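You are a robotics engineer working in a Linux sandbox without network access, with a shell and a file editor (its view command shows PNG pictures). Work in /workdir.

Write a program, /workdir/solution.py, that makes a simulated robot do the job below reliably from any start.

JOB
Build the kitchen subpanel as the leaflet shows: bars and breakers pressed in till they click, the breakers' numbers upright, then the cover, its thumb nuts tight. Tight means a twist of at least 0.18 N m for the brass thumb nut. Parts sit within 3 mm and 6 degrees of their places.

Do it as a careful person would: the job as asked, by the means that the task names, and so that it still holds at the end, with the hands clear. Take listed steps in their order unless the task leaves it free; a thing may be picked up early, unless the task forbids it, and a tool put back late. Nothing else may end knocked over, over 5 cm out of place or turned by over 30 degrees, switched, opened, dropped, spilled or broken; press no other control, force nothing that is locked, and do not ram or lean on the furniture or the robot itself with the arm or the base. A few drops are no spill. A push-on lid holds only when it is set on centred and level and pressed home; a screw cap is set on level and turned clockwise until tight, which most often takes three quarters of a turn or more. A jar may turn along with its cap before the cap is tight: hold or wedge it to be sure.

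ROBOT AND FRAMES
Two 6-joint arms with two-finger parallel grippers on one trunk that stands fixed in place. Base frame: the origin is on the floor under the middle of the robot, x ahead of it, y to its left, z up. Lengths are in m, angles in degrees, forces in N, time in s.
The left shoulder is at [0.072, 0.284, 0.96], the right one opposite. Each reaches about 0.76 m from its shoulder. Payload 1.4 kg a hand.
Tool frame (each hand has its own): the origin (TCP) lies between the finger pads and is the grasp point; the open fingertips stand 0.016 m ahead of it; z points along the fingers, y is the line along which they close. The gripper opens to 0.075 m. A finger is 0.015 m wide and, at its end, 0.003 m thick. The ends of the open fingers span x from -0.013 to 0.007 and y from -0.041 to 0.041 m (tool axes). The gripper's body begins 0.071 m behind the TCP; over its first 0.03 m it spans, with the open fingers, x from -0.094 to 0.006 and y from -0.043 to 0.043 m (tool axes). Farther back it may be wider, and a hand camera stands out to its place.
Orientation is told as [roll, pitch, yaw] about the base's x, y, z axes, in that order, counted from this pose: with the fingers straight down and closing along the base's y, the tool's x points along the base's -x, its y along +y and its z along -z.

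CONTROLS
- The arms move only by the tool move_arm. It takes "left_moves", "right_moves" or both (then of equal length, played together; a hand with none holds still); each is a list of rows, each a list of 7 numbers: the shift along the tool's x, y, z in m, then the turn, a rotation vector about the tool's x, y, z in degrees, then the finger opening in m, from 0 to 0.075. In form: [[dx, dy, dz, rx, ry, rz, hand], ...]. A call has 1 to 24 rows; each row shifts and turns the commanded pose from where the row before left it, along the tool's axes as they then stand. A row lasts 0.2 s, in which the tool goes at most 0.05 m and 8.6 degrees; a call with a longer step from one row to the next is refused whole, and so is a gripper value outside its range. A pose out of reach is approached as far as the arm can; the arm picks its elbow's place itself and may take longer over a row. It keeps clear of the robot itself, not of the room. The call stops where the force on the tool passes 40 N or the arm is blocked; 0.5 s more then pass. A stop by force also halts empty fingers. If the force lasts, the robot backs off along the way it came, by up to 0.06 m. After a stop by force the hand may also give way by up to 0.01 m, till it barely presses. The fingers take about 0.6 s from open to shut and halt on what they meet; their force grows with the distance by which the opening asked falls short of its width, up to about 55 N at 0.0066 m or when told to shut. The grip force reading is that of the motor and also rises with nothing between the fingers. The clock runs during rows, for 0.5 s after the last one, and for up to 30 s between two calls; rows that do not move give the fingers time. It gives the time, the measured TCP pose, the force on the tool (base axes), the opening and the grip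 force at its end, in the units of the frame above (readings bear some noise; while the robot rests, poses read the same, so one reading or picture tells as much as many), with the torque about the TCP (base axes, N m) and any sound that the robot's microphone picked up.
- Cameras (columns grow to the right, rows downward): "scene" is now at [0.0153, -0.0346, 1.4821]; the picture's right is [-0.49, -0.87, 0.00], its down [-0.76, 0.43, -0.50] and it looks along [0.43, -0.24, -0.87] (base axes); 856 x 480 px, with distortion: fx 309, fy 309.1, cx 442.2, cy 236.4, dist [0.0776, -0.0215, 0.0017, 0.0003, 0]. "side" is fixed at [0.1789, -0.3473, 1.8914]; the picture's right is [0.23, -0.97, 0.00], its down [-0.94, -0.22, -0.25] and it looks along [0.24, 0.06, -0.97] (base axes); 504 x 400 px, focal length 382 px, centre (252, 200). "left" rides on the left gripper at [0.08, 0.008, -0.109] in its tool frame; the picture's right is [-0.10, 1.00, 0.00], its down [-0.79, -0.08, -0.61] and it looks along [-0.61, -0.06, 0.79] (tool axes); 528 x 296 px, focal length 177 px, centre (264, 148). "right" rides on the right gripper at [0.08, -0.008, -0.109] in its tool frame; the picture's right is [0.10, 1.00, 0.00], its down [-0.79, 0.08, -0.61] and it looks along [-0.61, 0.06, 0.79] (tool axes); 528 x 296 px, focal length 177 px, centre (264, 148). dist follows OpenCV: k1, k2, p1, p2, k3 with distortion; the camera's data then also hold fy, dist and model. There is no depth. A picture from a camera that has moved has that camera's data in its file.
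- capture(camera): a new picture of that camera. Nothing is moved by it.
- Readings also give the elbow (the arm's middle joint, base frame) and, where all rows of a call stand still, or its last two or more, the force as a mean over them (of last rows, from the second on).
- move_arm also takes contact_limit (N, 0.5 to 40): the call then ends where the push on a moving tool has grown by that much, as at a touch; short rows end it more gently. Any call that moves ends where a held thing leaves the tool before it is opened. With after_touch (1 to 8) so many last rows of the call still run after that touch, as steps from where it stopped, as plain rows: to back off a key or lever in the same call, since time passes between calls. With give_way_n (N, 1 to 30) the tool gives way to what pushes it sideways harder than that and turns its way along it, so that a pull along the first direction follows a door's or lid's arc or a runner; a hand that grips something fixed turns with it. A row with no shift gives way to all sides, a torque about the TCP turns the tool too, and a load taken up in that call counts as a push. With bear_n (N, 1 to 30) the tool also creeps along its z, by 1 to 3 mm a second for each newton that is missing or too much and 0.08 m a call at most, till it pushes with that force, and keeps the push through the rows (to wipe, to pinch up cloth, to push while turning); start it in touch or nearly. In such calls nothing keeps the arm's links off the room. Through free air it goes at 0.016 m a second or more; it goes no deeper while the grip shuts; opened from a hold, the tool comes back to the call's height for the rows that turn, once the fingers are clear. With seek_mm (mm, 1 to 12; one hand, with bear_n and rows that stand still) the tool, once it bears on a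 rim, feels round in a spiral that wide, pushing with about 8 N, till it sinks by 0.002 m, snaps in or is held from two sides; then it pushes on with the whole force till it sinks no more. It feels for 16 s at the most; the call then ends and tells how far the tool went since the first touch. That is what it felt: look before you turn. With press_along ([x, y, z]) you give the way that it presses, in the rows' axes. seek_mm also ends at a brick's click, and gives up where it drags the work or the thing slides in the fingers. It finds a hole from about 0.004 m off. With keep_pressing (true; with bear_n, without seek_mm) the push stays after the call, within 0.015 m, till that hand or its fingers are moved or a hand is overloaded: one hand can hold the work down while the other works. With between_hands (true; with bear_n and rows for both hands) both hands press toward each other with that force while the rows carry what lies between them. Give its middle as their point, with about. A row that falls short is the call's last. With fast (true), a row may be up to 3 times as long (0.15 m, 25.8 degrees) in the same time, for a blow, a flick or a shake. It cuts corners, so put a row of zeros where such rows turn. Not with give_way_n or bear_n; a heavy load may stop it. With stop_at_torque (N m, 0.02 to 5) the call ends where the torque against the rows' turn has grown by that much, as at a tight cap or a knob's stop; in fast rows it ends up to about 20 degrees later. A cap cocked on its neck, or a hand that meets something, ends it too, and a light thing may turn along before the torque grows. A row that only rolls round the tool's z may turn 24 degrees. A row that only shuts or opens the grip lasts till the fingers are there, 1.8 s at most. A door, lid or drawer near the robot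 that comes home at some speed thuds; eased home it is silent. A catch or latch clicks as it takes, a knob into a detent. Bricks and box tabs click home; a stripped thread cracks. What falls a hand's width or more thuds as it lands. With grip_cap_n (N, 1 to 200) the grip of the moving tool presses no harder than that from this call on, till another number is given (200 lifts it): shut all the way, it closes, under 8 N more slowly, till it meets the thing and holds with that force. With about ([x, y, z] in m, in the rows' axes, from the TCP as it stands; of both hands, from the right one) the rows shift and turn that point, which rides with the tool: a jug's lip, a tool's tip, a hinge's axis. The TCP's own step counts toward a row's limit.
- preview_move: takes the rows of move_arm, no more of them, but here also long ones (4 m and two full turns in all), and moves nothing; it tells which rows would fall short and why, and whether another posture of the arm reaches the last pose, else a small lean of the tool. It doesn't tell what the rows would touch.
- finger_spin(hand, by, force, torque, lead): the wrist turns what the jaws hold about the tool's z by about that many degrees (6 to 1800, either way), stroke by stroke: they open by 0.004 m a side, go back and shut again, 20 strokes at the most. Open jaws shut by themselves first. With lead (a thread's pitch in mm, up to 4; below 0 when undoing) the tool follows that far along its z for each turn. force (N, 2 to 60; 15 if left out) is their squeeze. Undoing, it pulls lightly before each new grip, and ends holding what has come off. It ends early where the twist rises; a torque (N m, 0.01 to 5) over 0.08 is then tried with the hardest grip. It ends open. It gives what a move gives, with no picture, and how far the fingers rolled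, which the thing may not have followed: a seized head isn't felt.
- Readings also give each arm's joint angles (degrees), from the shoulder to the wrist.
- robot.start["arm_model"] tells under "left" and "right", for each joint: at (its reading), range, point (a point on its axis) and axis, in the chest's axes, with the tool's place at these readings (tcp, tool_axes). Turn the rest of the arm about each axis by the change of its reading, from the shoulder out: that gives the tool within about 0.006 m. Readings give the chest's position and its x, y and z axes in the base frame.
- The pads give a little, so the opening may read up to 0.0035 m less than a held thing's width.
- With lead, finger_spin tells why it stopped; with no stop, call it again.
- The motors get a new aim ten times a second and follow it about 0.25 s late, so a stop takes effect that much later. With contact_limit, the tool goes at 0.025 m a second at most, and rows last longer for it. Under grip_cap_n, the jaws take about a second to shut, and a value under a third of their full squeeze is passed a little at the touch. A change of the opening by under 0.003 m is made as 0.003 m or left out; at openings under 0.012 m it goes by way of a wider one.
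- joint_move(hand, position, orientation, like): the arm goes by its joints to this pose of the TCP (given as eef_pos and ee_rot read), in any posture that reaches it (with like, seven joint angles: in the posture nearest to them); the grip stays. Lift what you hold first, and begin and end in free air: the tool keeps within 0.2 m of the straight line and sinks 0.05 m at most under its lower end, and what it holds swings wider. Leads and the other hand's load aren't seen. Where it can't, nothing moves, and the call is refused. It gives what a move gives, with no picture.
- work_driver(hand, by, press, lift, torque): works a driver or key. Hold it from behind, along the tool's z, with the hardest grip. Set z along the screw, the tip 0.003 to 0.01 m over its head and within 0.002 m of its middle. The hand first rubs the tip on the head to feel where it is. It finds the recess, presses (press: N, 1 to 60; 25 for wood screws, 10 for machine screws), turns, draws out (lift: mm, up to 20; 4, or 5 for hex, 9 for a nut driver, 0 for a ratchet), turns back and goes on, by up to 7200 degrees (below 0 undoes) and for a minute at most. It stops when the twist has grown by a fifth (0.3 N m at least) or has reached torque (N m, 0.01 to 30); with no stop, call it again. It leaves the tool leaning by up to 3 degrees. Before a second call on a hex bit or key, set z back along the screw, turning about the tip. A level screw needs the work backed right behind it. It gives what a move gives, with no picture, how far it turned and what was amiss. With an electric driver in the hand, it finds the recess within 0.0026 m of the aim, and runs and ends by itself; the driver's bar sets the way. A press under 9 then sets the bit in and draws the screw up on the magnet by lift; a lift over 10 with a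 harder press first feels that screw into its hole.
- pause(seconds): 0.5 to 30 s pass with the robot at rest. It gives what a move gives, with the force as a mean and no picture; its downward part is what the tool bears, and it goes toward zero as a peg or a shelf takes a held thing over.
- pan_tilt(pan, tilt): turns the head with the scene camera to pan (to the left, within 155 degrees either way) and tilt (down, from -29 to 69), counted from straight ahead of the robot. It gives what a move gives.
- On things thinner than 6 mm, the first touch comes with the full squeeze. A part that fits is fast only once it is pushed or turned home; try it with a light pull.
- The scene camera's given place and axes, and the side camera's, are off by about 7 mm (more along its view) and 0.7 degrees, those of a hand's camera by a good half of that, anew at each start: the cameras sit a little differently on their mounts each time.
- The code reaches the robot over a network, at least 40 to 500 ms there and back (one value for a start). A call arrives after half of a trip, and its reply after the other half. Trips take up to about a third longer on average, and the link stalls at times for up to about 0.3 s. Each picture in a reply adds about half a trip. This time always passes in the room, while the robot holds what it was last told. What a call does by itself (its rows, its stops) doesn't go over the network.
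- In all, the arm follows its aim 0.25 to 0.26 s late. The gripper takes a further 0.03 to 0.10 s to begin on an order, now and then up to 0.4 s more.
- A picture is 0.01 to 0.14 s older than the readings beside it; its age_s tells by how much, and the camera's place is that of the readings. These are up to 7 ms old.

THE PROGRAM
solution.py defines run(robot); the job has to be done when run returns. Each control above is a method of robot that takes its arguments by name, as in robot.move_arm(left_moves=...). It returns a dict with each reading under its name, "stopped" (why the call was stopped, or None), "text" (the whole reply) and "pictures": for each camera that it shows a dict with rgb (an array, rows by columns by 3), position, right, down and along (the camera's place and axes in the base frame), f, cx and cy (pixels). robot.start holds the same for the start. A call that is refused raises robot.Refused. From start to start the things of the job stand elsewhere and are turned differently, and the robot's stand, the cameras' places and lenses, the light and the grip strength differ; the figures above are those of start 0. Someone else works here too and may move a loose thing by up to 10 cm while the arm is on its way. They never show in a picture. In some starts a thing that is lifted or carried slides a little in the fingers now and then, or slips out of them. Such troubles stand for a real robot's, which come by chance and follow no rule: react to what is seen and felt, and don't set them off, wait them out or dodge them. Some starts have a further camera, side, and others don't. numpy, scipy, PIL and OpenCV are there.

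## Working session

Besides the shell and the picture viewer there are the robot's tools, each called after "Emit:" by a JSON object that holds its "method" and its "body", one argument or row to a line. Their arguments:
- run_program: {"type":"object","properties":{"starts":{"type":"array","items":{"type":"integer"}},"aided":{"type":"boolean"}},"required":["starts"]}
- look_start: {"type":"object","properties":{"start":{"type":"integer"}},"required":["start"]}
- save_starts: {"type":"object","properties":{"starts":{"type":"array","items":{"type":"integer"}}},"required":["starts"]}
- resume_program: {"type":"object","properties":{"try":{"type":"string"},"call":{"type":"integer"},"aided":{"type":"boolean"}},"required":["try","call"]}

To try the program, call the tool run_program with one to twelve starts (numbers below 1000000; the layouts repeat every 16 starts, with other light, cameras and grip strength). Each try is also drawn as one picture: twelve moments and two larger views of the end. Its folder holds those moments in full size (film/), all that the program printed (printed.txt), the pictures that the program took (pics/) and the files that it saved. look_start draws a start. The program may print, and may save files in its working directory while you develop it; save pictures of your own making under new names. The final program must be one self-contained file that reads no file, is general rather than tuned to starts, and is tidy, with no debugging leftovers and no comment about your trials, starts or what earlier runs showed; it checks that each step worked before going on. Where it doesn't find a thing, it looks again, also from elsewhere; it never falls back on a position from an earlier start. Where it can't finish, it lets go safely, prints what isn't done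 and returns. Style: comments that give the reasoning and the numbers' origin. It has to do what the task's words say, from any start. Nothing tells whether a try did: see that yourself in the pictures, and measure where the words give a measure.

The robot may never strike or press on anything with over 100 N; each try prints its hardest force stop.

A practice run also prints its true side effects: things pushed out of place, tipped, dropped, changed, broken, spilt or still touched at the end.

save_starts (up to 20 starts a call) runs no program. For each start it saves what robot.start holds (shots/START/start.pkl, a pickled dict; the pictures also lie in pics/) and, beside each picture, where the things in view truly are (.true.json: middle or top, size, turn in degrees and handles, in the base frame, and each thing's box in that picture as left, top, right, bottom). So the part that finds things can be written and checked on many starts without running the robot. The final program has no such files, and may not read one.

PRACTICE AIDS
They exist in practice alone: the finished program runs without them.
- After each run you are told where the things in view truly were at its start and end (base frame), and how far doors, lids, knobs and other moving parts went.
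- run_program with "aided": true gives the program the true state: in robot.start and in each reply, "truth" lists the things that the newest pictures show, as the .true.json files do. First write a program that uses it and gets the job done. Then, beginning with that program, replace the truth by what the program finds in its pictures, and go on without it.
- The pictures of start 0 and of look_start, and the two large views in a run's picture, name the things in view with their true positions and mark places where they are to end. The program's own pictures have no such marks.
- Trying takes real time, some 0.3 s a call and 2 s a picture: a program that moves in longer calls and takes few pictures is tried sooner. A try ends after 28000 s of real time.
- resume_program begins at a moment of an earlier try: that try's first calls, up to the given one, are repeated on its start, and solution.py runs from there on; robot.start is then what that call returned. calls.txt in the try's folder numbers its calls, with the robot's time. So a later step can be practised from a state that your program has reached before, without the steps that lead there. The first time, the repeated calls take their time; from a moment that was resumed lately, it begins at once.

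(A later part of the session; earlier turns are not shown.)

```bash
cd /workdir; cat src/search.py
```

```text
from cell import *

BENCH_TOP = [block("bench", (1000 * BENCH_FRONT, 215), (-660, 600), (-1, 0))]
# The cartons are masked with 15 mm to spare: a yellow one's edge would pass for brass.
CLUTTER = FURNISHINGS + [(FURNISHINGS[-1][0] - 0.015, FURNISHINGS[-1][1] + 0.015)]
FAR = 9.0


def head_picture(cell, pan):
    for arm in cell.arms:
        cell.park(arm)
    cell.robot.pan_tilt(pan=float(pan), tilt=52)
    cam = Camera(cell.robot, "scene")
    for arm in cell.arms:
        joints = chain(arm.hand, arm.joints())
        links = np.concatenate([np.linspace(a[:3, 3], b[:3, 3], 5) for a, b in zip(joints, joints[1:])])
        cover_up(cam.hidden, cam, [([block("body", 60, 60, 60)], pose(p)) for p in links])
    return cam


def find_box(cell):
    """Finds the box by its copper and its edges. Its pose as the head camera gives it anchors all that follows."""
    look, rng = Look(BOX, "copper"), np.random.default_rng(0)
    for pan in (-5, -30, 20, -15, 10):
        cam = head_picture(cell, pan)
        P = cam.on_plane(np.stack(np.meshgrid(np.arange(cam.w), np.arange(cam.h)), -1), BENCH)
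        cam.free = FAR * (1 - cam.hidden) * (np.abs(P[..., 0] - 0.58) < 0.33) * (np.abs(P[..., 1]) < 0.75)
        # Wherever the robot stands, the strip 0.4 to 0.64 m ahead of it is mostly bare bench.
        weigh_colours(cam, bench_colour(cam.image[(np.abs(P[..., 0] - 0.52) < 0.12) & (np.abs(P[..., 1]) < 0.9)]))
        seeds = look.seeds([cam], [np.eye(4)], 12000, rng)
        seeds = seeds[seeds[:, 0, 0] > 0.85]
        if len(seeds):
            rough = look.climb([cam], seeds, rng)[0][0]
            root = diagonal(np.zeros((6, 0)), np.diag([0.008, 0.008, 0.004, 0.003, 0.003, 0.04]))
            fit = max((Fit(cam, [(BOX, pose(shift) @ rough)], [0], [0], root, BENCH)
                       for shift in ((0, 0, 0), (0, 0.012, 0), (0, -0.012, 0), (-0.008, 0, 0))), key=lambda f: f.share[0])
            if fit.share[0] > 0.45:
                T = fit.things[0][1]
                cell.box = pose((*T[:2, 3], BENCH), rot(2, logm(T[:3, :3])[2]))
                cam.T = cell.box @ inv(T) @ cam.T
                return cam
    return None


def head_view(cell, turn):
    """A picture from the head, turned by so many degrees from the box, with the camera's pose corrected by the box."""
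    cam = head_picture(cell, np.degrees(np.arctan2(cell.box[1, 3], cell.box[0, 3])) + turn)
    shapes, things = cell.scene()
    Fit(cam, shapes, [k for k, t in enumerate(things) if t is None or t.home], [], loose(0.005, 0.5), BENCH)
    return cam


def hand_view(cell, arm, target, eye):
    """A picture from a hand; target and eye are in the box's frame."""
    joints = cell.viewpoint(arm, apply(cell.box, target), apply(cell.box, eye))
    if joints is None:
        return []
    cell.travel(arm, joints)
    cam = arm.picture()
    cell.locate(arm, cam)
    return [cam]


def claim(cell, cam, *without):
    """Frees those pixels of a picture for the search that show bench top, or parts other than those known."""
    first = cam.bench is None
    if first:
        cam.bench = cover_up(np.zeros_like(cam.hidden), cam, [(BENCH_TOP, cell.box)]) * (1 - cam.hidden)
        cam.bench *= 1 - cover_up(np.zeros_like(cam.hidden), cam, [(CLUTTER + [block("steel", 103, 153, (0, RIM))], cell.box)])
    known = [([(lo - 0.002, hi + 0.002) for lo, hi, *_ in t.kind.blocks], t.T) for t in cell.things if t.T is not None and t not in without and t is not cell.held]
    cam.free, cam.explained = FAR * cam.bench * (1 - cover_up(np.zeros_like(cam.hidden), cam, known)), np.zeros_like(cam.hidden)
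    if first:
        # A picture with little bench in it goes by the last one of its camera that had enough.
        if np.count_nonzero(cam.free) > 6000:
            cell.bench_colours[cam.name] = bench_colour(cam.image[cam.free > 0])
        weigh_colours(cam, cell.bench_colours.get(cam.name, COLOURS[0, 0]))


def explain(cam, shapes, v, u):
    """For these pixels: the depth of the scene of known things, and the odds of the paint that it has there."""
    depth, paint, up, _ = cast(cam.T[:3, 3], cam.rays(np.c_[u, v]), shapes, BENCH)
    # Bench in deep shade looks like a side of it.
    return depth, np.maximum(cam.odds[v, u, 2 * paint + (up < 0.5)], np.where(paint == 0, cam.odds[v, u, 1], -1)).astype(float)


def claim_all(cell, cam, thing):
    """Frees for the search also what lies in or on the box and the known things."""
    claim(cell, cam, thing)
    shapes = [s for s, t in zip(*cell.scene()) if t is not thing]
    empty = np.zeros_like(cam.hidden)
    mask = cover_up(empty.copy(), cam, [(BENCH_TOP, cell.box)]) * (1 - cover_up(empty, cam, [(CLUTTER, cell.box)])) * (1 - cam.hidden)
    for v, u in np.array_split(np.array(np.nonzero(mask)), 24, 1):
        depth, odds = explain(cam, shapes, v, u)
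        cam.free[v, u], cam.explained[v, u] = depth + 0.002, np.maximum(odds, 0)
    # The known things' outlines are uncertain by a pixel.
    cam.explained = cv2.dilate(cam.explained, np.ones((2, 2)))


def detect(cell, cams, thing, near=None, within=0.15, askew=False):
    """The best-supported poses for a thing, the best first: resting on the bench, or with askew tilted and up to 8 cm higher."""
    look, rests, rng = look_of(thing.name), thing.kind.rests, np.random.default_rng(0)
    for cam in cams:
        (claim_all if askew else claim)(cell, cam, thing)
    if askew:
        tilts = Rotation.from_rotvec(rng.normal(size=(3000, 3)) * rng.uniform(0, 0.5, (3000, 1))).as_matrix()
        rests = pose(rng.uniform(0, 0.08, (3000, 1)) * (0, 0, 1), tilts) @ rng.choice(rests, 3000)
    seeds = look.seeds(cams, rests, 15000 if askew else 3000, rng)
    if near is not None:
        seeds = seeds[np.linalg.norm(apply(seeds, look.middle[None])[:, 0] - near, axis=1) < within]
    # No thing stands inside another: its core, 8 mm in from each face, has to be clear of them all.
    core = look.middle + np.maximum(thing.kind.size / 2 - 0.008, 0) * (np.indices((3, 3, 3)).reshape(3, -1).T - 1)
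    seeds = seeds[clearance(apply(seeds, core), np.zeros(len(core)), cell.solids(thing)[1:]) > -0.008 * askew]
    if near is None:
        for name, middle in cell.phantoms:
            seeds = seeds[(name != thing.name) | (np.linalg.norm(apply(seeds, look.middle[None])[:, 0] - middle, axis=1) > 0.025)]
    if not len(seeds):
        return []
    poses, scores, agreements = look.climb(cams, seeds, rng)
    for keep in (24, 6) if askew else ():
        seeds = np.concatenate([poses, seeds])
        poses, scores, agreements = look.climb(cams, seeds, rng, keep, (0, 0, 0))
    return list(poses[(agreements > (0.1 if askew else 0.2)) & (scores > 0.6 * scores[0])])


def weigh_poses(cell, arm, cam, thing, poses):
    """Draws the scene pixel by pixel with the thing at each pose.

    Returns per pose: by how much it beats the scene without the thing, per pixel of it, and the number of those pixels."""
    mask = cover_up(np.zeros_like(cam.hidden), cam, [([(thing.shape.low, thing.shape.high)], T) for T in poses]) * (1 - cam.hidden)
    step = int(mask.sum() / 4000) + 1
    v, u = np.argwhere(mask)[::step].T
    behind, without = explain(cam, [s for s, t in zip(*cell.scene(cam, arm)) if t is not thing], v, u)
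    rows = []
    for T in poses:
        dist, paint, up, which = cast(cam.T[:3, 3], cam.rays(np.c_[u, v]), [(thing.shape, T)], BENCH)
        front = (which == 0) & (dist < behind)
        rows.append((step * (cam.odds[v, u, 2 * paint + (up < 0.5)] - without)[front].sum(), step * front.sum()))
    return np.array(rows, float).T


def judge(cell, arm, cam, thing, poses, shift=0.004, turn=4):
    """Fits a thing's edges to a picture from each of the poses.

    Returns the fitted poses, their merits, and whether the picture bears each out by both colours and edges."""
    old, found, shares = thing.T, [], np.zeros(len(poses))
    for k, thing.T in enumerate(poses):
        shares[k] = cell.refit(arm, cam, thing, shift, turn, 0 if thing.resting else turn + 1).share.max()
        found.append(thing.T)
    thing.T = old
    gains, areas = weigh_poses(cell, arm, cam, thing, found)
    cell.last_judge = gains / (areas + 1), areas, shares  #dev
    return np.array(found), gains / (areas.max() + 1) + shares, (areas > 150) & (shares > 0.3) & (gains / (areas + 1) + 2 * shares > 1.1)


def either_way(thing, poses):
    """The poses and, since only its toggle tells a breaker's ends apart, those with them swapped."""
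    return [T @ pose(R=rot(2, turn)) for T in poses for turn in ((0, np.pi) if "breaker" in thing.name else (0,))]


def examine(cell, arm, cam, thing, reach=0.02):
    """Sets a thing's pose by a close picture, seeking it within this reach. Returns whether it is there."""
    claim(cell, cam, thing)
    poses = [thing.T] if thing.sure else either_way(thing, [thing.T] + detect(cell, [cam], thing, thing.middle, reach)[:3])
    poses, merits, borne = judge(cell, arm, cam, thing, poses)
    k = merits.argmax()
    note("examine", thing.name, *[fmt(v, 2) for v in cell.last_judge[::2]], fmt(cell.last_judge[1][k], 0), k, borne[k], fmt(six(inv(thing.T) @ poses[k]), 0))  #dev
    show(cell, cam, [poses[k]], thing)  #dev
    thing.T, thing.sure = poses[k] if borne[k] else thing.T, borne[k]
    return thing.sure


def confirm(cell, cams, thing, poses):
    """The best of the poses at the first place where one of the three pictures that show most of it bears that out; or None."""
    while poses:
        middles = apply(np.array(poses), thing.kind.middle[None])[:, 0]
        near = np.linalg.norm(middles - middles[0], axis=1) < 0.03
        shown = np.array([look_of(thing.name).score([cam], poses[0][None])[1][0] for cam in cams])
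        verdicts = [judge(cell, None, cams[k], thing, either_way(thing, np.array(poses)[near])) for k in np.argsort(-shown)[:3] if shown[k]]
        best = np.argmax(sum(merits for _, merits, _ in verdicts))
        for found, _, borne in verdicts:
            if borne[best]:
                return found[best]
        poses = list(np.array(poses)[~near])
    return None


def refit_held(cell, arm, cam):
    """Finds the held thing's pose in the fingers. Returns the share of its edges that were found.

    Between flat pads it stays within a millimetre or two of where it was gripped, unless its weight has drawn it down."""
    thing, rng, tool, last = cell.held, np.random.default_rng(0), cam.T @ inv(arm.mount), cell.grasp
    shapes, things = cell.scene(cam, arm)
    k = things.index(thing)
    claim(cell, cam)
    cam.free = FAR * (1 - cam.hidden)
    downs = np.linspace(cell.down, -tool[2, :3], 9) * (1, 0, 1)
    downs /= np.linalg.norm(downs, axis=1, keepdims=True)
    shifts = (rot(1, rng.normal(size=1500) * 0.1) @ rng.choice(downs, 1500)[..., None])[..., 0] * rng.uniform(0.005, 0.035, (1500, 1))
    slides = tool @ pose(PAD + shifts, rot(1, rng.normal(size=1500) * 0.05)) @ pose(-PAD) @ inv(cell.anchor)
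    starts = [tool @ inv(grasp) for grasp in (cell.anchor, last)[:1 + cell.slid]]
    starts += list(foremost(slides, look_of(thing.name).score([cam], slides)[0], 3, 0.006))
    poses, shares, doubts = [], [], []
    for n, T in enumerate(starts):
        grasp, shapes[k] = inv(T) @ tool, (thing.shape, T)
        # Blur makes a thing look nearer or farther, so along the line of sight a picture hardly outweighs the pose at the grip.
        ray = (cam.T[:3, 3] - apply(T, thing.kind.middle)) @ T[:3, :3]
        slide = 0.003 * np.eye(3) if n else 0.0016 * (np.eye(3) - 0.5 * np.outer(ray, ray) / (ray @ ray))
        turn = grasp[:3, :3] * rad([0.7, 3, 0.7])
        root = np.block([[slide @ grasp[:3, :3] * (1, 0.25, 1), np.cross(apply(grasp, PAD), turn.T).T], [np.zeros((3, 3)), turn]])
        fit = Fit(cam, shapes, [k], [k], diagonal(np.zeros((6, 0)), root), BENCH)
        moved = inv(tool) @ fit.things[k][1] @ cell.anchor
        shift = (apply(moved, PAD) - PAD) * (1, 0, 1)
        along = (downs @ shift).max()
        doubt = 2 * logm(moved[:3, :3])[1] ** 2
        if n:
            doubt += 0.15 if along > 0.003 and np.sqrt(shift @ shift - along ** 2 + 1e-12) < 0.002 + 0.2 * along else np.inf
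        else:
            doubt += 0.02 * (np.linalg.solve(root, fit.x[6:])[:3] ** 2).sum()
        poses.append(fit.things[k][1]), shares.append(fit.share[k]), doubts.append(doubt)
    gains, areas = weigh_poses(cell, arm, cam, thing, poses)
    best = (gains / (areas.max() + 1) + shares - doubts).argmax()
    cell.last_held = (gains / (areas.max() + 1), np.array(shares), np.array(doubts), [inv(tool) @ T for T in poses], best)  #dev
    cell.grasp, cell.slid = inv(poses[best]) @ tool, bool(best)
    return shares[best]


def survey_views(cell):
    """Pictures of the whole bench, in sets, each from other places than the one before."""
    left, right = cell.arms
    for shift in (0, 0.06, -0.05):
        cams = [head_view(cell, -18 + 250 * shift)]
        for arm, spots in ((left, ((0.14, 0.05), (-0.17, 0))), (right, ((0.14, -0.1), (0.08, -0.33), (-0.12, -0.42), (-0.16, -0.2)))):
            for x, y in spots:
                cams += hand_view(cell, arm, (x, y + shift, 0), (x - 0.03, y + 2 * shift, 0.26))
        yield cams


def find_missing(cell, cams, guess=False):
    """Looks in the pictures for each thing whose pose isn't known. One that has strayed may also lie askew or in the box.

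    With guess, the likeliest pose will do where the pictures bear none out."""
    for thing in cell.things:
        if thing.T is None:
            poses = detect(cell, cams, thing)[:4]
            T = confirm(cell, cams, thing, poses)
            if T is None and thing.strayed:
                askew = detect(cell, cams, thing, askew=True)[:4]
                T, poses = confirm(cell, cams, thing, askew), poses + askew
            if thing.strayed or T is None: note("find", thing.name, T is not None, len(poses), fmt(six(inv(cell.box) @ (poses[0] if T is None else T)), 0) if poses else "")  #dev
            thing.T, thing.sure = poses[0] if T is None and guess and poses else T, False
            for cam in cams[-1:] if thing.strayed and thing.T is not None else (): show(cell, cam, [thing.T], thing)  #dev
    return all(thing.T is not None for thing in cell.things)


def survey(cell, cams=()):
    """Looks over the bench till all things are found."""
    cams = list(cams)
    for k, more in enumerate(survey_views(cell)):
        cams = cams[-12:] + more
        if find_missing(cell, cams, k > 0):
            break


def look_again(cell, arm, thing, centre):
    """Finds a thing that is not where it was: first from above that place, then over the whole bench."""
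    thing.T, thing.strayed, cams, (x, y, _) = None, True, [], apply(inv(cell.box), centre)
    for dx, dy in ((-0.03, 0), (-0.08, 0.1), (-0.08, -0.1)):
        cams += hand_view(cell, arm, (x, y, 0), (x + dx, y + dy, 0.27))
    find_missing(cell, cams)
    if thing.T is None:
        survey(cell, cams)
```

```bash
cd /workdir; cat src/cell.py src/grips.py src/room.py src/parts.py
```

```text
from colours import *
from devlog import *  #dev


class Thing:
    """A part: its pose T (None: not known), whether a close look bore that out, and whether it is fitted."""

    def __init__(self, name, T=None):
        self.name, self.T, self.sure, self.home = name, T, False, False
        self.strayed, self.pulled = False, 0  # whether it has been lost, and how often it has been dragged
        self.mishaps = 0.0  # per grasp: how much went wrong with it or one like it

    kind = property(lambda self: KINDS[self.name])
    shape = property(lambda self: self.kind.shape)
    middle = property(lambda self: apply(self.T, self.kind.middle))

    def blame(self, g, amount):
        """Makes grasp number g dearer, and those within some 30 degrees and 2 cm of it."""
        tools = self.kind.tools[:, :3] / (1, 1, 1, 0.03)
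        self.mishaps = self.mishaps + amount * np.exp(-2 * ((tools - tools[g]) ** 2).sum((1, 2)))

    @property
    def resting(self):
        """Whether it lies flat on the bench."""
        return np.abs((self.T - up(self.kind.rests[self.kind.rest(self.T)], BENCH))[2] / (1, 1, 1, 0.04)).max() < 0.03


def planar(T, shift, turn, tip=0.0):
    """Prior spread (columns of a twist in T's axes) of a thing that rests on a level face."""
    R = T[:3, :3].T
    return np.block([[R * (shift, shift, tip * 0.03), np.zeros((3, 3))], [np.zeros((3, 3)), R * (tip, tip, turn)]])


def diagonal(*roots):
    return scipy.linalg.block_diag(*roots)


def loose(shift, turn):
    return np.diag([shift] * 3 + [rad(turn)] * 3)


class Cell:
    """The robot, what is known of the bench, and the moves and looks that all steps are made of."""

    def __init__(self, robot):
        self.robot, self.box, self.things, self.bench_colours = robot, None, [], {}
        self.arms = [Arm(robot, "left"), Arm(robot, "right")]
        # The thing in a hand, and the tool's pose in that thing's frame: as last seen, and as it was gripped.
        self.held = self.grasp = self.anchor = None
        self.down, self.slid = None, False  # the way its weight pulled when it was lifted (tool axes), and whether it followed
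        self.arm, self.origin = self.arms[0], None  # the arm that moved last, and where it took the thing
        self.phantoms = []  # where a closer look showed that a thing is not

    foot = property(lambda self: inv(self.grasp)[:3, 3])
    clicks = property(lambda self: sum(arm.clicks for arm in self.arms))

    def solids(self, *without):
        top = [block("bench", (1000 * BENCH_FRONT, 250), 950, (-50, 0))]
        return [(top, self.box), (BOX_SOLID, self.box), (TRUNK, np.eye(4))] + [([b], self.box) for b in FURNISHINGS] + [
            (t.kind.blocks, t.T) for t in self.things if t.T is not None and t is not self.held and t not in without]

    def balls(self, arm):
        balls = hand_balls(arm.width)
        if self.held and arm.load:
            load = apply(inv(self.grasp), lattice(self.held.shape.low, self.held.shape.high, 0.025))
            balls = np.r_[balls, np.c_[load, np.zeros(len(load))]]
        return balls

    def park(self, arm):
        goal = rad([65 if arm.hand == "left" else -65, -10, 10, -8, 0, 0])
        if np.abs(arm.joints() - goal).max() > rad(10):
            if self.box is None:
                arm.follow([np.r_[arm.joints()[0], goal[1:]], goal])
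            else:
                self.travel(arm, goal)

    def travel(self, arm, goal):
        """Goes to these joint angles, with the other arm out of the way."""
        if abs(goal[0] - rad(65 if arm.hand == "left" else -65)) > 1e-9:
            self.park(self.arms[1 - self.arms.index(arm)])
        self.arm, arm.fix = arm, np.eye(4)
        way = route(arm, goal, self.solids(), self.balls(arm))
        if way is None:
            raise Setback("no clear way for the arm")
        arm.follow(way)

    def viewpoint(self, arm, target, eye, roll=None, room=0.029):
        """Joint angles that bring the camera near the eye point, with the target above the fingers in its picture."""
        rng = np.random.default_rng(0)
        eyes = eye + rng.normal(size=(6000, 3)) * rng.uniform(0, 0.12, (6000, 1))
        sight = target - eyes
        sight /= np.linalg.norm(sight, axis=1, keepdims=True)
        right = np.cross(rng.normal(size=sight.shape), sight)
        right /= np.linalg.norm(right, axis=1, keepdims=True)
        T = pose(eyes, np.stack([right, np.cross(sight, right), sight], -1) @ rot(0, rad(-21))) @ inv(arm.mount)
        joints, spare = arm.solve(T)
        cost = np.linalg.norm(eyes - eye, axis=1) + 0.03 * strain(joints, spare) + 0.01 * np.abs(joints[:, 4])
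        cost += 0.01 * np.abs(joints[:, 5]) if roll is None else 0.05 * np.abs(joints[:, 5] - roll)
        order = np.argsort(cost)[:min(300, np.isfinite(cost).sum())]
        balls = self.balls(arm)
        clear = order[clearance(apply(T[order], balls[:, :3]), balls[:, 3], self.solids() + self.unseen()) > room]
        return joints[clear[0]] if len(clear) else None

    def unseen(self):
        """Till all things are found, the whole bench counts as covered to the height of the tallest."""
        known = self.things and all(t.T is not None for t in self.things)
        return [] if known else [([block("bench", 250, 950, (0, 105))], self.box)]

    def scene(self, cam=None, arm=None):
        """All placed things as (shape, pose), the box first, and the Things that go with them."""
        if self.held and arm:
            self.held.T = cam.T @ inv(arm.mount) @ inv(self.grasp)
        placed = [t for t in self.things if t.T is not None and (arm or t is not self.held)]
        return [(BOX, self.box)] + [(t.shape, t.T) for t in placed], [None] + placed

    def locate(self, arm, cam, shift=0.003, turn=0.5):
        """Corrects the camera's pose by the box and what is fixed in it, if enough of that shows."""
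        shapes, things = self.scene(cam, arm)
        guess = cam.T
        fit = Fit(cam, shapes, [k for k, t in enumerate(things) if t is None or t.home], [], loose(shift, turn), BENCH)
        self.last_locate = (fit.count, max(fit.share[0], fit.borne), fit.x * 1e3, fit.share[0], fit.borne)  #dev
        if fit.count < 150 or max(fit.share[0], fit.borne) < 0.4:
            cam.T = guess
            return None
        arm.learn(cam.T, fit.spread)
        arm.believe(cam.T)
        return fit

    def calibrate(self, arm):
        """Four views of the box from different postures give the camera's mount and the joints' offsets."""
        side, views = 1 if arm.hand == "left" else -1, []
        for dx, dy, height, roll in ((-0.15, 0.1, 0.32, 0), (-0.05, 0.15, 0.27, 70), (-0.2, 0, 0.24, -60), (0, 0.05, 0.29, 0)):
            joints = self.viewpoint(arm, apply(self.box, (0, 0, 0.03)), apply(self.box, (dx, side * dy, height)), side * rad(roll))
            if joints is not None:
                self.travel(arm, joints)
                views.append((arm.picture(), arm.read, arm.play))
        arm.mount = true_mount(arm.hand, [v[0] for v in views], arm.width)
        for k, (cam, arm.read, arm.play) in enumerate(views):
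            arm.fix = np.eye(4)
            cam.T = arm.tool() @ arm.mount
            hide_gripper(cam, arm.mount, arm.width)
            self.locate(arm, cam, *((0.015, 2.5) if k == 0 else (0.007, 1.2)))
        return [v[0] for v in views]

    def refit(self, arm, cam, thing, shift=0.004, turn=4, tip=0.0):
        """Refines the pose of a resting thing in a picture. Returns the share of its edges that were found."""
        shapes, things = self.scene(cam, arm)
        k = things.index(thing)
        fit = Fit(cam, shapes, [k], [k], diagonal(np.zeros((6, 0)), planar(thing.T, shift, rad(turn), rad(tip))), BENCH)
        thing.T = fit.things[k][1]
        return fit
from room import *

# The place on a pad that grips: the middle of its last 10 mm.
PAD = np.array([-0.001, 0, 0.011])
FINGERS = GRIPPER[(GRIPPER[:, 4] != 0) & (GRIPPER[:, 2] > 0)]


def grips(axis, width, bites, risk=0.0, fitting=False, step=10):
    """Grasps that close along one of a part's axes with the pads at the bites (mm), from all round that axis.

    Each is (tool pose in the part's frame, width, risk, whether the part may be fitted with it).
    For fitting, a bite's height is that of the fingers' lowest point, since that is what must clear the neighbours."""
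    y, first = np.eye(3)[axis], -np.eye(3)[0 if axis == 2 else 2]
    turns = [np.c_[np.cross(s * y, z), s * y, z] for z in rot(axis, rad(np.arange(0, 360, step))) @ first for s in (1, -1)]
    tools = [pose(np.array(bite) / 1000 - R @ PAD, R) for bite in bites for R in turns]
    if fitting:
        tools = [up(T, -(((FINGERS[:, :3] - PAD) @ T[2, :3]) - FINGERS[:, 3]).min()) for T in tools if T[2, 2] < -0.45]
    return [(T, width / 1000, risk, fitting) for T in tools]


class Kind:
    """A kind of part: its shape, the ways it rests on the bench, and the ways to hold it."""

    def __init__(self, blocks, rests, grasps, alike=1, step=0.002):
        self.shape = Shape(blocks, step)
        self.blocks = [b for b in blocks if np.prod(b[1] - b[0]) > 5e-7]  # for collisions: without labels and screws
        low, high = np.min([b[0] for b in self.blocks], 0), np.max([b[1] for b in self.blocks], 0)
        self.middle, self.size = (low + high) / 2, high - low
        self.rests = np.array([pose((0, 0, np.abs(R[2]) @ self.size / 2) - R @ self.middle, R) for R, _ in rests])
        self.fees = np.array([fee for _, fee in rests])
        self.turns = pose((0, 0, 0), rot(2, np.arange(alike) * 2 * np.pi / alike))
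        tools, widths, risks, final = (np.array(v) for v in zip(*grasps))
        # With the jaws 2.5 mm off the part's faces, all else of the part has to be 2 mm from the gripper.
        keep = hand_gap(tools, widths + 0.005, [(self.blocks, np.eye(4))]) > 0.002
        clear = np.array([self.above_bench(T, tools, widths) for T in self.rests])
        keep &= clear.any(0)
        self.tools, self.widths, self.risks, self.final, self.clear = tools[keep], widths[keep], risks[keep], final[keep], clear[:, keep]
        self.centre = np.average([(lo + hi) / 2 for lo, hi, *_ in self.blocks], 0, [np.prod(hi - lo) for lo, hi, *_ in self.blocks])

    def rest(self, T):
        """The number of the way to rest that a pose (or each of several) comes nearest to."""
        return (T[..., 2, :3] @ self.rests[:, 2, :3].T).argmax(-1)

    def footprint(self, rest):
        """Points, in the part's frame, that cover what it stands over when it rests so, 8 mm above the bench."""
        P = apply(self.rests[rest], np.concatenate([lattice(lo, hi, 0.018) for lo, hi, *_ in self.blocks]))
        return apply(inv(self.rests[rest]), np.unique((P * (1, 1, 0) + (0, 0, 0.008)).round(3), axis=0))

    @staticmethod
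    def above_bench(T, tools, widths):
        """Which grasps of a part resting at T point downward and keep the gripper off the bench."""
        tools = T @ tools
        return ((apply(tools, hand_balls(widths)[..., :3])[..., 2] - GRIPPER[:, 3]).min(1) > 0.0015) & (tools[:, 2, 2] < -0.2)


# Ways to rest, each with the planner's fee for putting a part down so (infinite: it is only found so).
UPRIGHT = [(np.eye(3), 0.0)]
ON_SIDE = [(rot(0, rad(a)), 0.0) for a in (90, -90)]


def breaker(paint, poles):
    width, sides = poles * PITCH - 0.8, (0,) if poles == 1 else (-13, 0, 13)
    # Fitted by the number's half of the nose, shallow enough that the neighbours stop the fingers only 10 mm short.
    grasps = grips(1, width, [(7, 0, 51.5)], 0, True) + grips(1, width, [(x, 0, 32) for x in (-25, 25)], 0.2, step=15)
    grasps += grips(0, 40, [(0, y, 55) for y in sides], 0.1)
    grasps += grips(2, 45, [(x, y, 22.5) for x in (-31, 31) for y in sides], 0.2)
    return Kind(breaker_blocks(paint, poles), UPRIGHT + ON_SIDE + [(rot(1, rad(a)), 0.2) for a in (90, -90)], grasps)


def bar(paint, screw, half):
    grasps = [g for y in (0, 0.45, -0.45) + (0.8, -0.8) * (half > 36) for g in grips(0, 14, [(0, y * half, 12)], abs(y), True)]
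    grasps += grips(0, 14, [(0, s * half / 2, 12) for s in (-1, 1)], 0.1)
    grasps += grips(2, 24, [(x, s * 0.6 * half, 12) for x in (-2.5, 2.5) for s in (-1, 0, 1)], 0.1)
    if half < 36:
        grasps += grips(1, 2 * half, [(x, 0, 14) for x in (-2.5, 2.5)], 0.8)
    rests = UPRIGHT + [(rot(1, rad(a)), 0.0) for a in (90, -90)] + [(rot(0, rad(a)), 0.5) for a in (90, -90)]
    return Kind(bar_blocks(paint, screw, half), rests, grasps, 2)


KINDS = {"ground bar": bar("brass", "green", 50), "neutral bar": bar("tin", "tin", 35), "green breaker": breaker("green", 2),
         **{paint + " breaker": breaker(paint, 1) for paint in ("red", "blue", "white")},
         "cover": Kind(cover_blocks(), UPRIGHT, grips(0, 11, [(x, 0, 5) for x in (-40, 40)], 0, True, 5), step=0.004),
         "thumb nut": Kind(nut_blocks(), UPRIGHT, grips(1, 26, [(0, 0, 3.5)], 0, True, 5), 24, 0.0015)}
from arm import *

BENCH = 0.73
# What stands round the box on the bench, as keep-out volumes in the box's frame: the shelf with its leaflets and posts,
# the bottle, the tap, the cartons.
FURNISHINGS = [block("bench", (200, 450), 950, (88, 450)), block("bench", (200, 250), (-265, -220), (0, 90)),
               block("bench", (200, 250), (355, 400), (0, 90)), block("bench", (-80, -40), (-520, -480), (0, 74)),
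               block("bench", (-100, 20), (-700, -580), (0, 20)), block("bench", (-70, 160), (-670, -610), (0, 175)),
               block("bench", (-170, 85), (465, 530), (0, 28))]
BENCH_FRONT = -0.245
# The robot's own platform and mast, in the base frame.
TRUNK = [block("bench", (-200, 165), 430, (0, 950)), block("bench", (-100, 50), 50, (950, 1600))]
BOX_SOLID = frame("steel", 100, 150, (0, RIM), 3) + [block("steel", 80, 135, (0, 27.5))] + [
    b for x, y in STUDS for b in (block("steel", (x - 15, x + 15), (y - 15, y + 15), (RIM - 2, RIM)), disc("tin", x, y, 3, (RIM, STUD_TIP)))]


def gripper_balls():
    """Balls that fill the shut gripper: x, y, z, radius (tool frame), and the share of the opening by which each moves."""
    balls = []
    for z in np.array([14.6, 11, 7, 1, -7, -16, -27, -40, -53]) / 1000:
        x1, thick = (np.interp(-z, -FINGER[:, 0], FINGER[:, k]) for k in (2, 3))
        # What a finger touches things with is its convex hull, whose back edge runs straight from tip to root.
        x0, r = np.interp(-z, (-0.016, 0.052), (-0.006, -0.092)), thick / 2
        for side in (-1, 1):
            xs = np.linspace(x0 + 1.4 * r, x1 - r, int((x1 - x0 - thick) / max(0.009, 1.7 * r)) + 2)
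            balls += [(x, side * r, z, r, side / 2) for x in xs]
            balls += [(x0 + 0.004, side * y, z, 0.0025, side / 2) for y in (0.0025, thick - 0.0025) if r > 0.004]
    # The body, its motor, the wrist and the camera on its stick, each with 3 mm to spare: they are placed less exactly.
    balls += [(x, y, -0.086, 0.019, 0) for x in (-0.079, -0.056, -0.032, -0.009) for y in (-0.028, 0, 0.028)]
    balls += [(x, y, z, 0.007, 0) for x in (-0.091, 0.003) for y in (-0.041, 0.041) for z in (-0.074, -0.098)]
    balls += [(-CRANK, 0, -0.125, 0.04, 0), (-CRANK, 0, -HAND, 0.043, 0), (0.08, 0, -0.112, 0.025, 0),
              (0.048, 0, -0.12, 0.018, 0), (0.015, 0, -0.12, 0.018, 0)]
    return np.array(balls)


GRIPPER = gripper_balls()


def hand_balls(opening):
    """The gripper's balls (x, y, z, radius) at this opening, or at each of several."""
    return GRIPPER[:, :4] + np.multiply.outer(opening, GRIPPER[:, 4:] * (0, 1, 0, 0))


def hand_gap(T, opening, solids):
    """The least gap between the gripper and the solids, for each of the tool poses."""
    return clearance(apply(T, hand_balls(opening)[..., :3]), GRIPPER[:, 3], solids)


def up(T, height):
    return pose((0, 0, height)) @ T


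def back(T, distance):
    return T @ pose((0, 0, -distance))


def lattice(low, high, step):
    """Points that fill a block, its faces included, at most a step apart."""
    return np.stack(np.meshgrid(*[np.linspace(a, b, int((b - a) / step) + 2) for a, b in zip(low, high)]), -1).reshape(-1, 3)


def clearance(P, radii, solids, most=0.03):
    """Per row of P (rows, balls, 3): the least gap between its balls and the solids, given as (blocks, pose)."""
    flat, r = P.reshape(-1, 3).astype(np.float32), np.tile(radii.astype(np.float32), len(P))
    gap = np.full(len(flat), most, np.float32)
    x, y, z = (np.ascontiguousarray(flat[:, k]) for k in range(3))
    sole, wide = z - r - most, radii.max() + most
    for blocks, T in solids:
        lo, hi = np.array([b[0] for b in blocks]), np.array([b[1] for b in blocks])
        mid, half = apply(T, (lo.min(0) + hi.max(0)) / 2), np.abs(T[:3, :3]) @ (hi.max(0) - lo.min(0)) / 2
        near = np.nonzero((sole < mid[2] + half[2]) & (np.abs(y - np.float32(mid[1])) < half[1] + wide))[0]
        near = near[np.abs(x[near] - mid[0]) < half[0] + r[near] + most]
        if len(near):
            Q = apply(inv(T), flat[near]).T.astype(np.float32)
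            least = gap[near] + r[near]
            for a, b in zip(lo.astype(np.float32), hi.astype(np.float32)):
                d = np.maximum(a[:, None] - Q, Q - b[:, None])
                least = np.minimum(least, np.sqrt((np.maximum(d, 0) ** 2).sum(0)) + np.minimum(d.max(0), 0))
            gap[near] = least - r[near]
    return gap.reshape(P.shape[:2]).min(1)


def link_balls(arm, joints):
    """Centres of balls of 0.04 m round the forearm and the wrist's first link."""
    frames = chain(arm.hand, joints)
    elbow, knuckle, wrist = (frames[k][..., :3, 3] + arm.bias[6:] for k in (2, 3, 4))
    return np.stack([elbow, (elbow + knuckle) / 2, (elbow + 3 * knuckle) / 4, knuckle, (knuckle + wrist) / 2], -2)


def strain(joints, spare, care=1.0):
    """A cost for postures near a joint's end or at full stretch; infinite where the arm can't work with that much care."""
    margin = np.minimum(joints - LOW, HIGH - joints).min(-1)
    cost = np.maximum(1 - margin / rad(15), 0) ** 2 + 2 * np.maximum(1 - spare / 0.045, 0) ** 2 + 8 * np.maximum(1 - spare / 0.016, 0) ** 2
    return np.where((margin > care * rad(4)) & (spare > care * 0.005) & (np.abs(joints[..., 0]) < rad(80)), cost, np.inf)


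def route(arm, goal, solids, balls):
    """Joint waypoints to the goal that keep the balls (tool frame) and the links clear, or None."""
    def survey_way(way):
        """Along joint angles: the gaps, and how far the balls have gone."""
        P = apply(arm.place(way), balls[:, :3])
        gap = np.minimum(clearance(P, balls[:, 3], solids), clearance(link_balls(arm, way), np.full(5, 0.04), solids))
        return gap, np.r_[0, np.cumsum(np.linalg.norm(np.diff(P, axis=0), axis=2).max(1))]

    def toll(gap, wanted, least):
        """25 mm of room are wanted, since the arm trails its command; near its ends a way may be as tight as they are."""
        return 200 * np.maximum(np.minimum(wanted, 0.025) - gap, 0) + 2000 * np.maximum(min(least, 0.008) - 0.001 - gap, 0)

    def exits(q):
        """Straight ways out from a posture, each with its least cost: up, towards the arm's base, and back along the fingers."""
        T, inward, lengths = arm.place(q), -np.array([np.cos(q[0]), np.sin(q[0]), 0]), np.arange(0, 0.26, 0.0125)
        found = [(0.0, 0.0, [q])]
        for way in (np.array([0, 0, 1]), inward + (0, 0, 1), inward + (0, 0, 0.2), -T[:3, 2]):
            poses = pose(np.outer(lengths, way / np.linalg.norm(way))) @ T
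            # The way is drawn in where it is beyond the reach, and the hand tilts where the wrist ends.
            for _ in range(3):
                poses = pose(np.outer(np.maximum(np.minimum(0.02, lengths / 4) - arm.solve(poses)[1], 0), inward)) @ poses
            joints = np.clip(arm.solve(poses)[0], np.minimum(LOW + rad(4), q), np.maximum(HIGH - rad(4), q))
            gap, gone = survey_way(joints)
            tolls = np.maximum.accumulate(toll(gap, gap[0] + 0.2 * gone, gap[0]))
            found += [(5 * gone[k] + tolls[k], 5 * gone[k], list(joints[:k + 1:2])) for k in (2, 4, 6, 10, 14, 20)]
        return found

    outs, ins, best = exits(arm.joints()), exits(goal), (np.inf, None)
    pairs = [(max(a[0] + b[1], a[1] + b[0]), a[1] + b[1], a[2] + b[2][::-1]) for a in outs for b in ins]
    for least, length, marks in sorted(pairs, key=lambda pair: pair[0])[:200]:
        if least >= best[0] - 0.1:
            break
        gap, gone = survey_way(np.concatenate([np.linspace(p, q, int(np.abs(q - p).max() / 0.03) + 2) for p, q in zip(marks, marks[1:])]))
        cost = length + toll(gap, np.minimum(gap[0] + 0.2 * gone, gap[-1] + 0.2 * (gone[-1] - gone)), min(gap[0], gap[-1])).max()
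        if cost < best[0] and gap.min() > min(gap[0], gap[-1], 0) - 0.003:
            best = cost, marks[1:]
    return best[1]
from hand import *

# The box, measured in close pictures (mm). Its frame: middle of its foot, x away from the robot, y to the left.
PITCH, TRAY_FLOOR, POCKET_FLOOR, RIM, STUD_TIP = 25.4, 14, 24, 62, 78
STUDS = [(x, y) for x in (82, -82) for y in (132, -132)]
POCKETS = [(68, 0, 50), (-68, 58, 35), (-68, -58, 35)]  # middle, and half the length of its bar


def box_blocks():
    blocks = frame("steel", 100, 150, (0, RIM), 3)
    blocks += [block("floor", 97, 147, (0, 3)), block("black", 43, 131.6, (3, TRAY_FLOOR))]
    blocks += frame("black", 43, 131.6, (TRAY_FLOOR, 17.5), 4.4) + frame("black", 43, 131.6, (17.5, 20.3), 0.6)
    for x, y in STUDS:
        sx, sy = np.sign(x), np.sign(y)
        blocks += [block("steel", (67 * sx, 97 * sx), (117 * sy, 147 * sy), (RIM - 2, RIM)), disc("tin", x, y, 2.8, (RIM, STUD_TIP))]
    for x, y, half in POCKETS:
        xs, ys = (x - 10.8, x + 10.8), (y - half - 4, y + half + 4)
        blocks += [block("black", xs, ys, (3, POCKET_FLOOR))]
        blocks += frame("black", xs, ys, (POCKET_FLOOR, 24.6), 3.3) + frame("black", xs, ys, (24.6, 27.5), 0.6)
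    blocks += [block("copper", (3.8, 24.2), 125.4, (TRAY_FLOOR, TRAY_FLOOR + 0.3))]
    return blocks + [block("copper", 22.5, (y - 0.8, y + 0.8), (TRAY_FLOOR, 26.7)) for y in (np.arange(10) - 4.5) * PITCH]


BOX = Shape(box_blocks(), 0.004)
NOSE = 61  # the height of a breaker's coloured top


def breaker_blocks(paint, poles):
    """A breaker in its own frame: middle of its foot, x from the toggle towards the number."""
    half, toggle = poles * PITCH / 2 - 0.4, 5.3 + (poles - 1) * PITCH / 2
    return [block("body", 38, half, (0, 45)), block(paint, 20, half, (45, NOSE)), block("black", (-12.8, -5.6), toggle, (NOSE, 69))] + [
        disc("brass", -29, (k - (poles - 1) / 2) * PITCH, 3.5, (45, 45.5)) for k in range(poles)]


def bar_blocks(paint, screw, half):
    """A bar along y, with a screw on top and a hole across every 10 mm."""
    ys = np.arange(10 - half, half, 10)
    return [block("black", 7, half, (0, 7.8)), block(paint, 7, half, (7.8, 24))] + [disc(screw, 0, y, 3.4, (24, 26)) for y in ys] + [
        block("hole", 7.1, (y - 2.1, y + 2.1), (13.7, 17.9), 0) for y in ys]


def cover_blocks():
    blocks = [block("steel", (22.3 * s, 100 * s), 150, (0, 2)) for s in (-1, 1)]
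    blocks += [block("steel", 22.3, (128.7 * s, 150 * s), (0, 2)) for s in (-1, 1)]
    blocks += [block("body", (34.5 * s, 45.5 * s), 24.5, (2, 19.5)) for s in (-1, 1)]
    blocks += [block("yellow", (58, 88), 55, (2, 2.1)), block("white", (-88, -58), 55, (2, 2.1))]
    return blocks + [disc("bench", x, y, 3.8, (2, 2.1)) for x, y in STUDS]


def nut_blocks():
    return [disc("nut", 0, 0, 8, (0, 3.6)), disc("nut", 0, 0, 13, (3.6, 15)), disc("hole", 0, 0, 3.3, (15, 15.1))]
```

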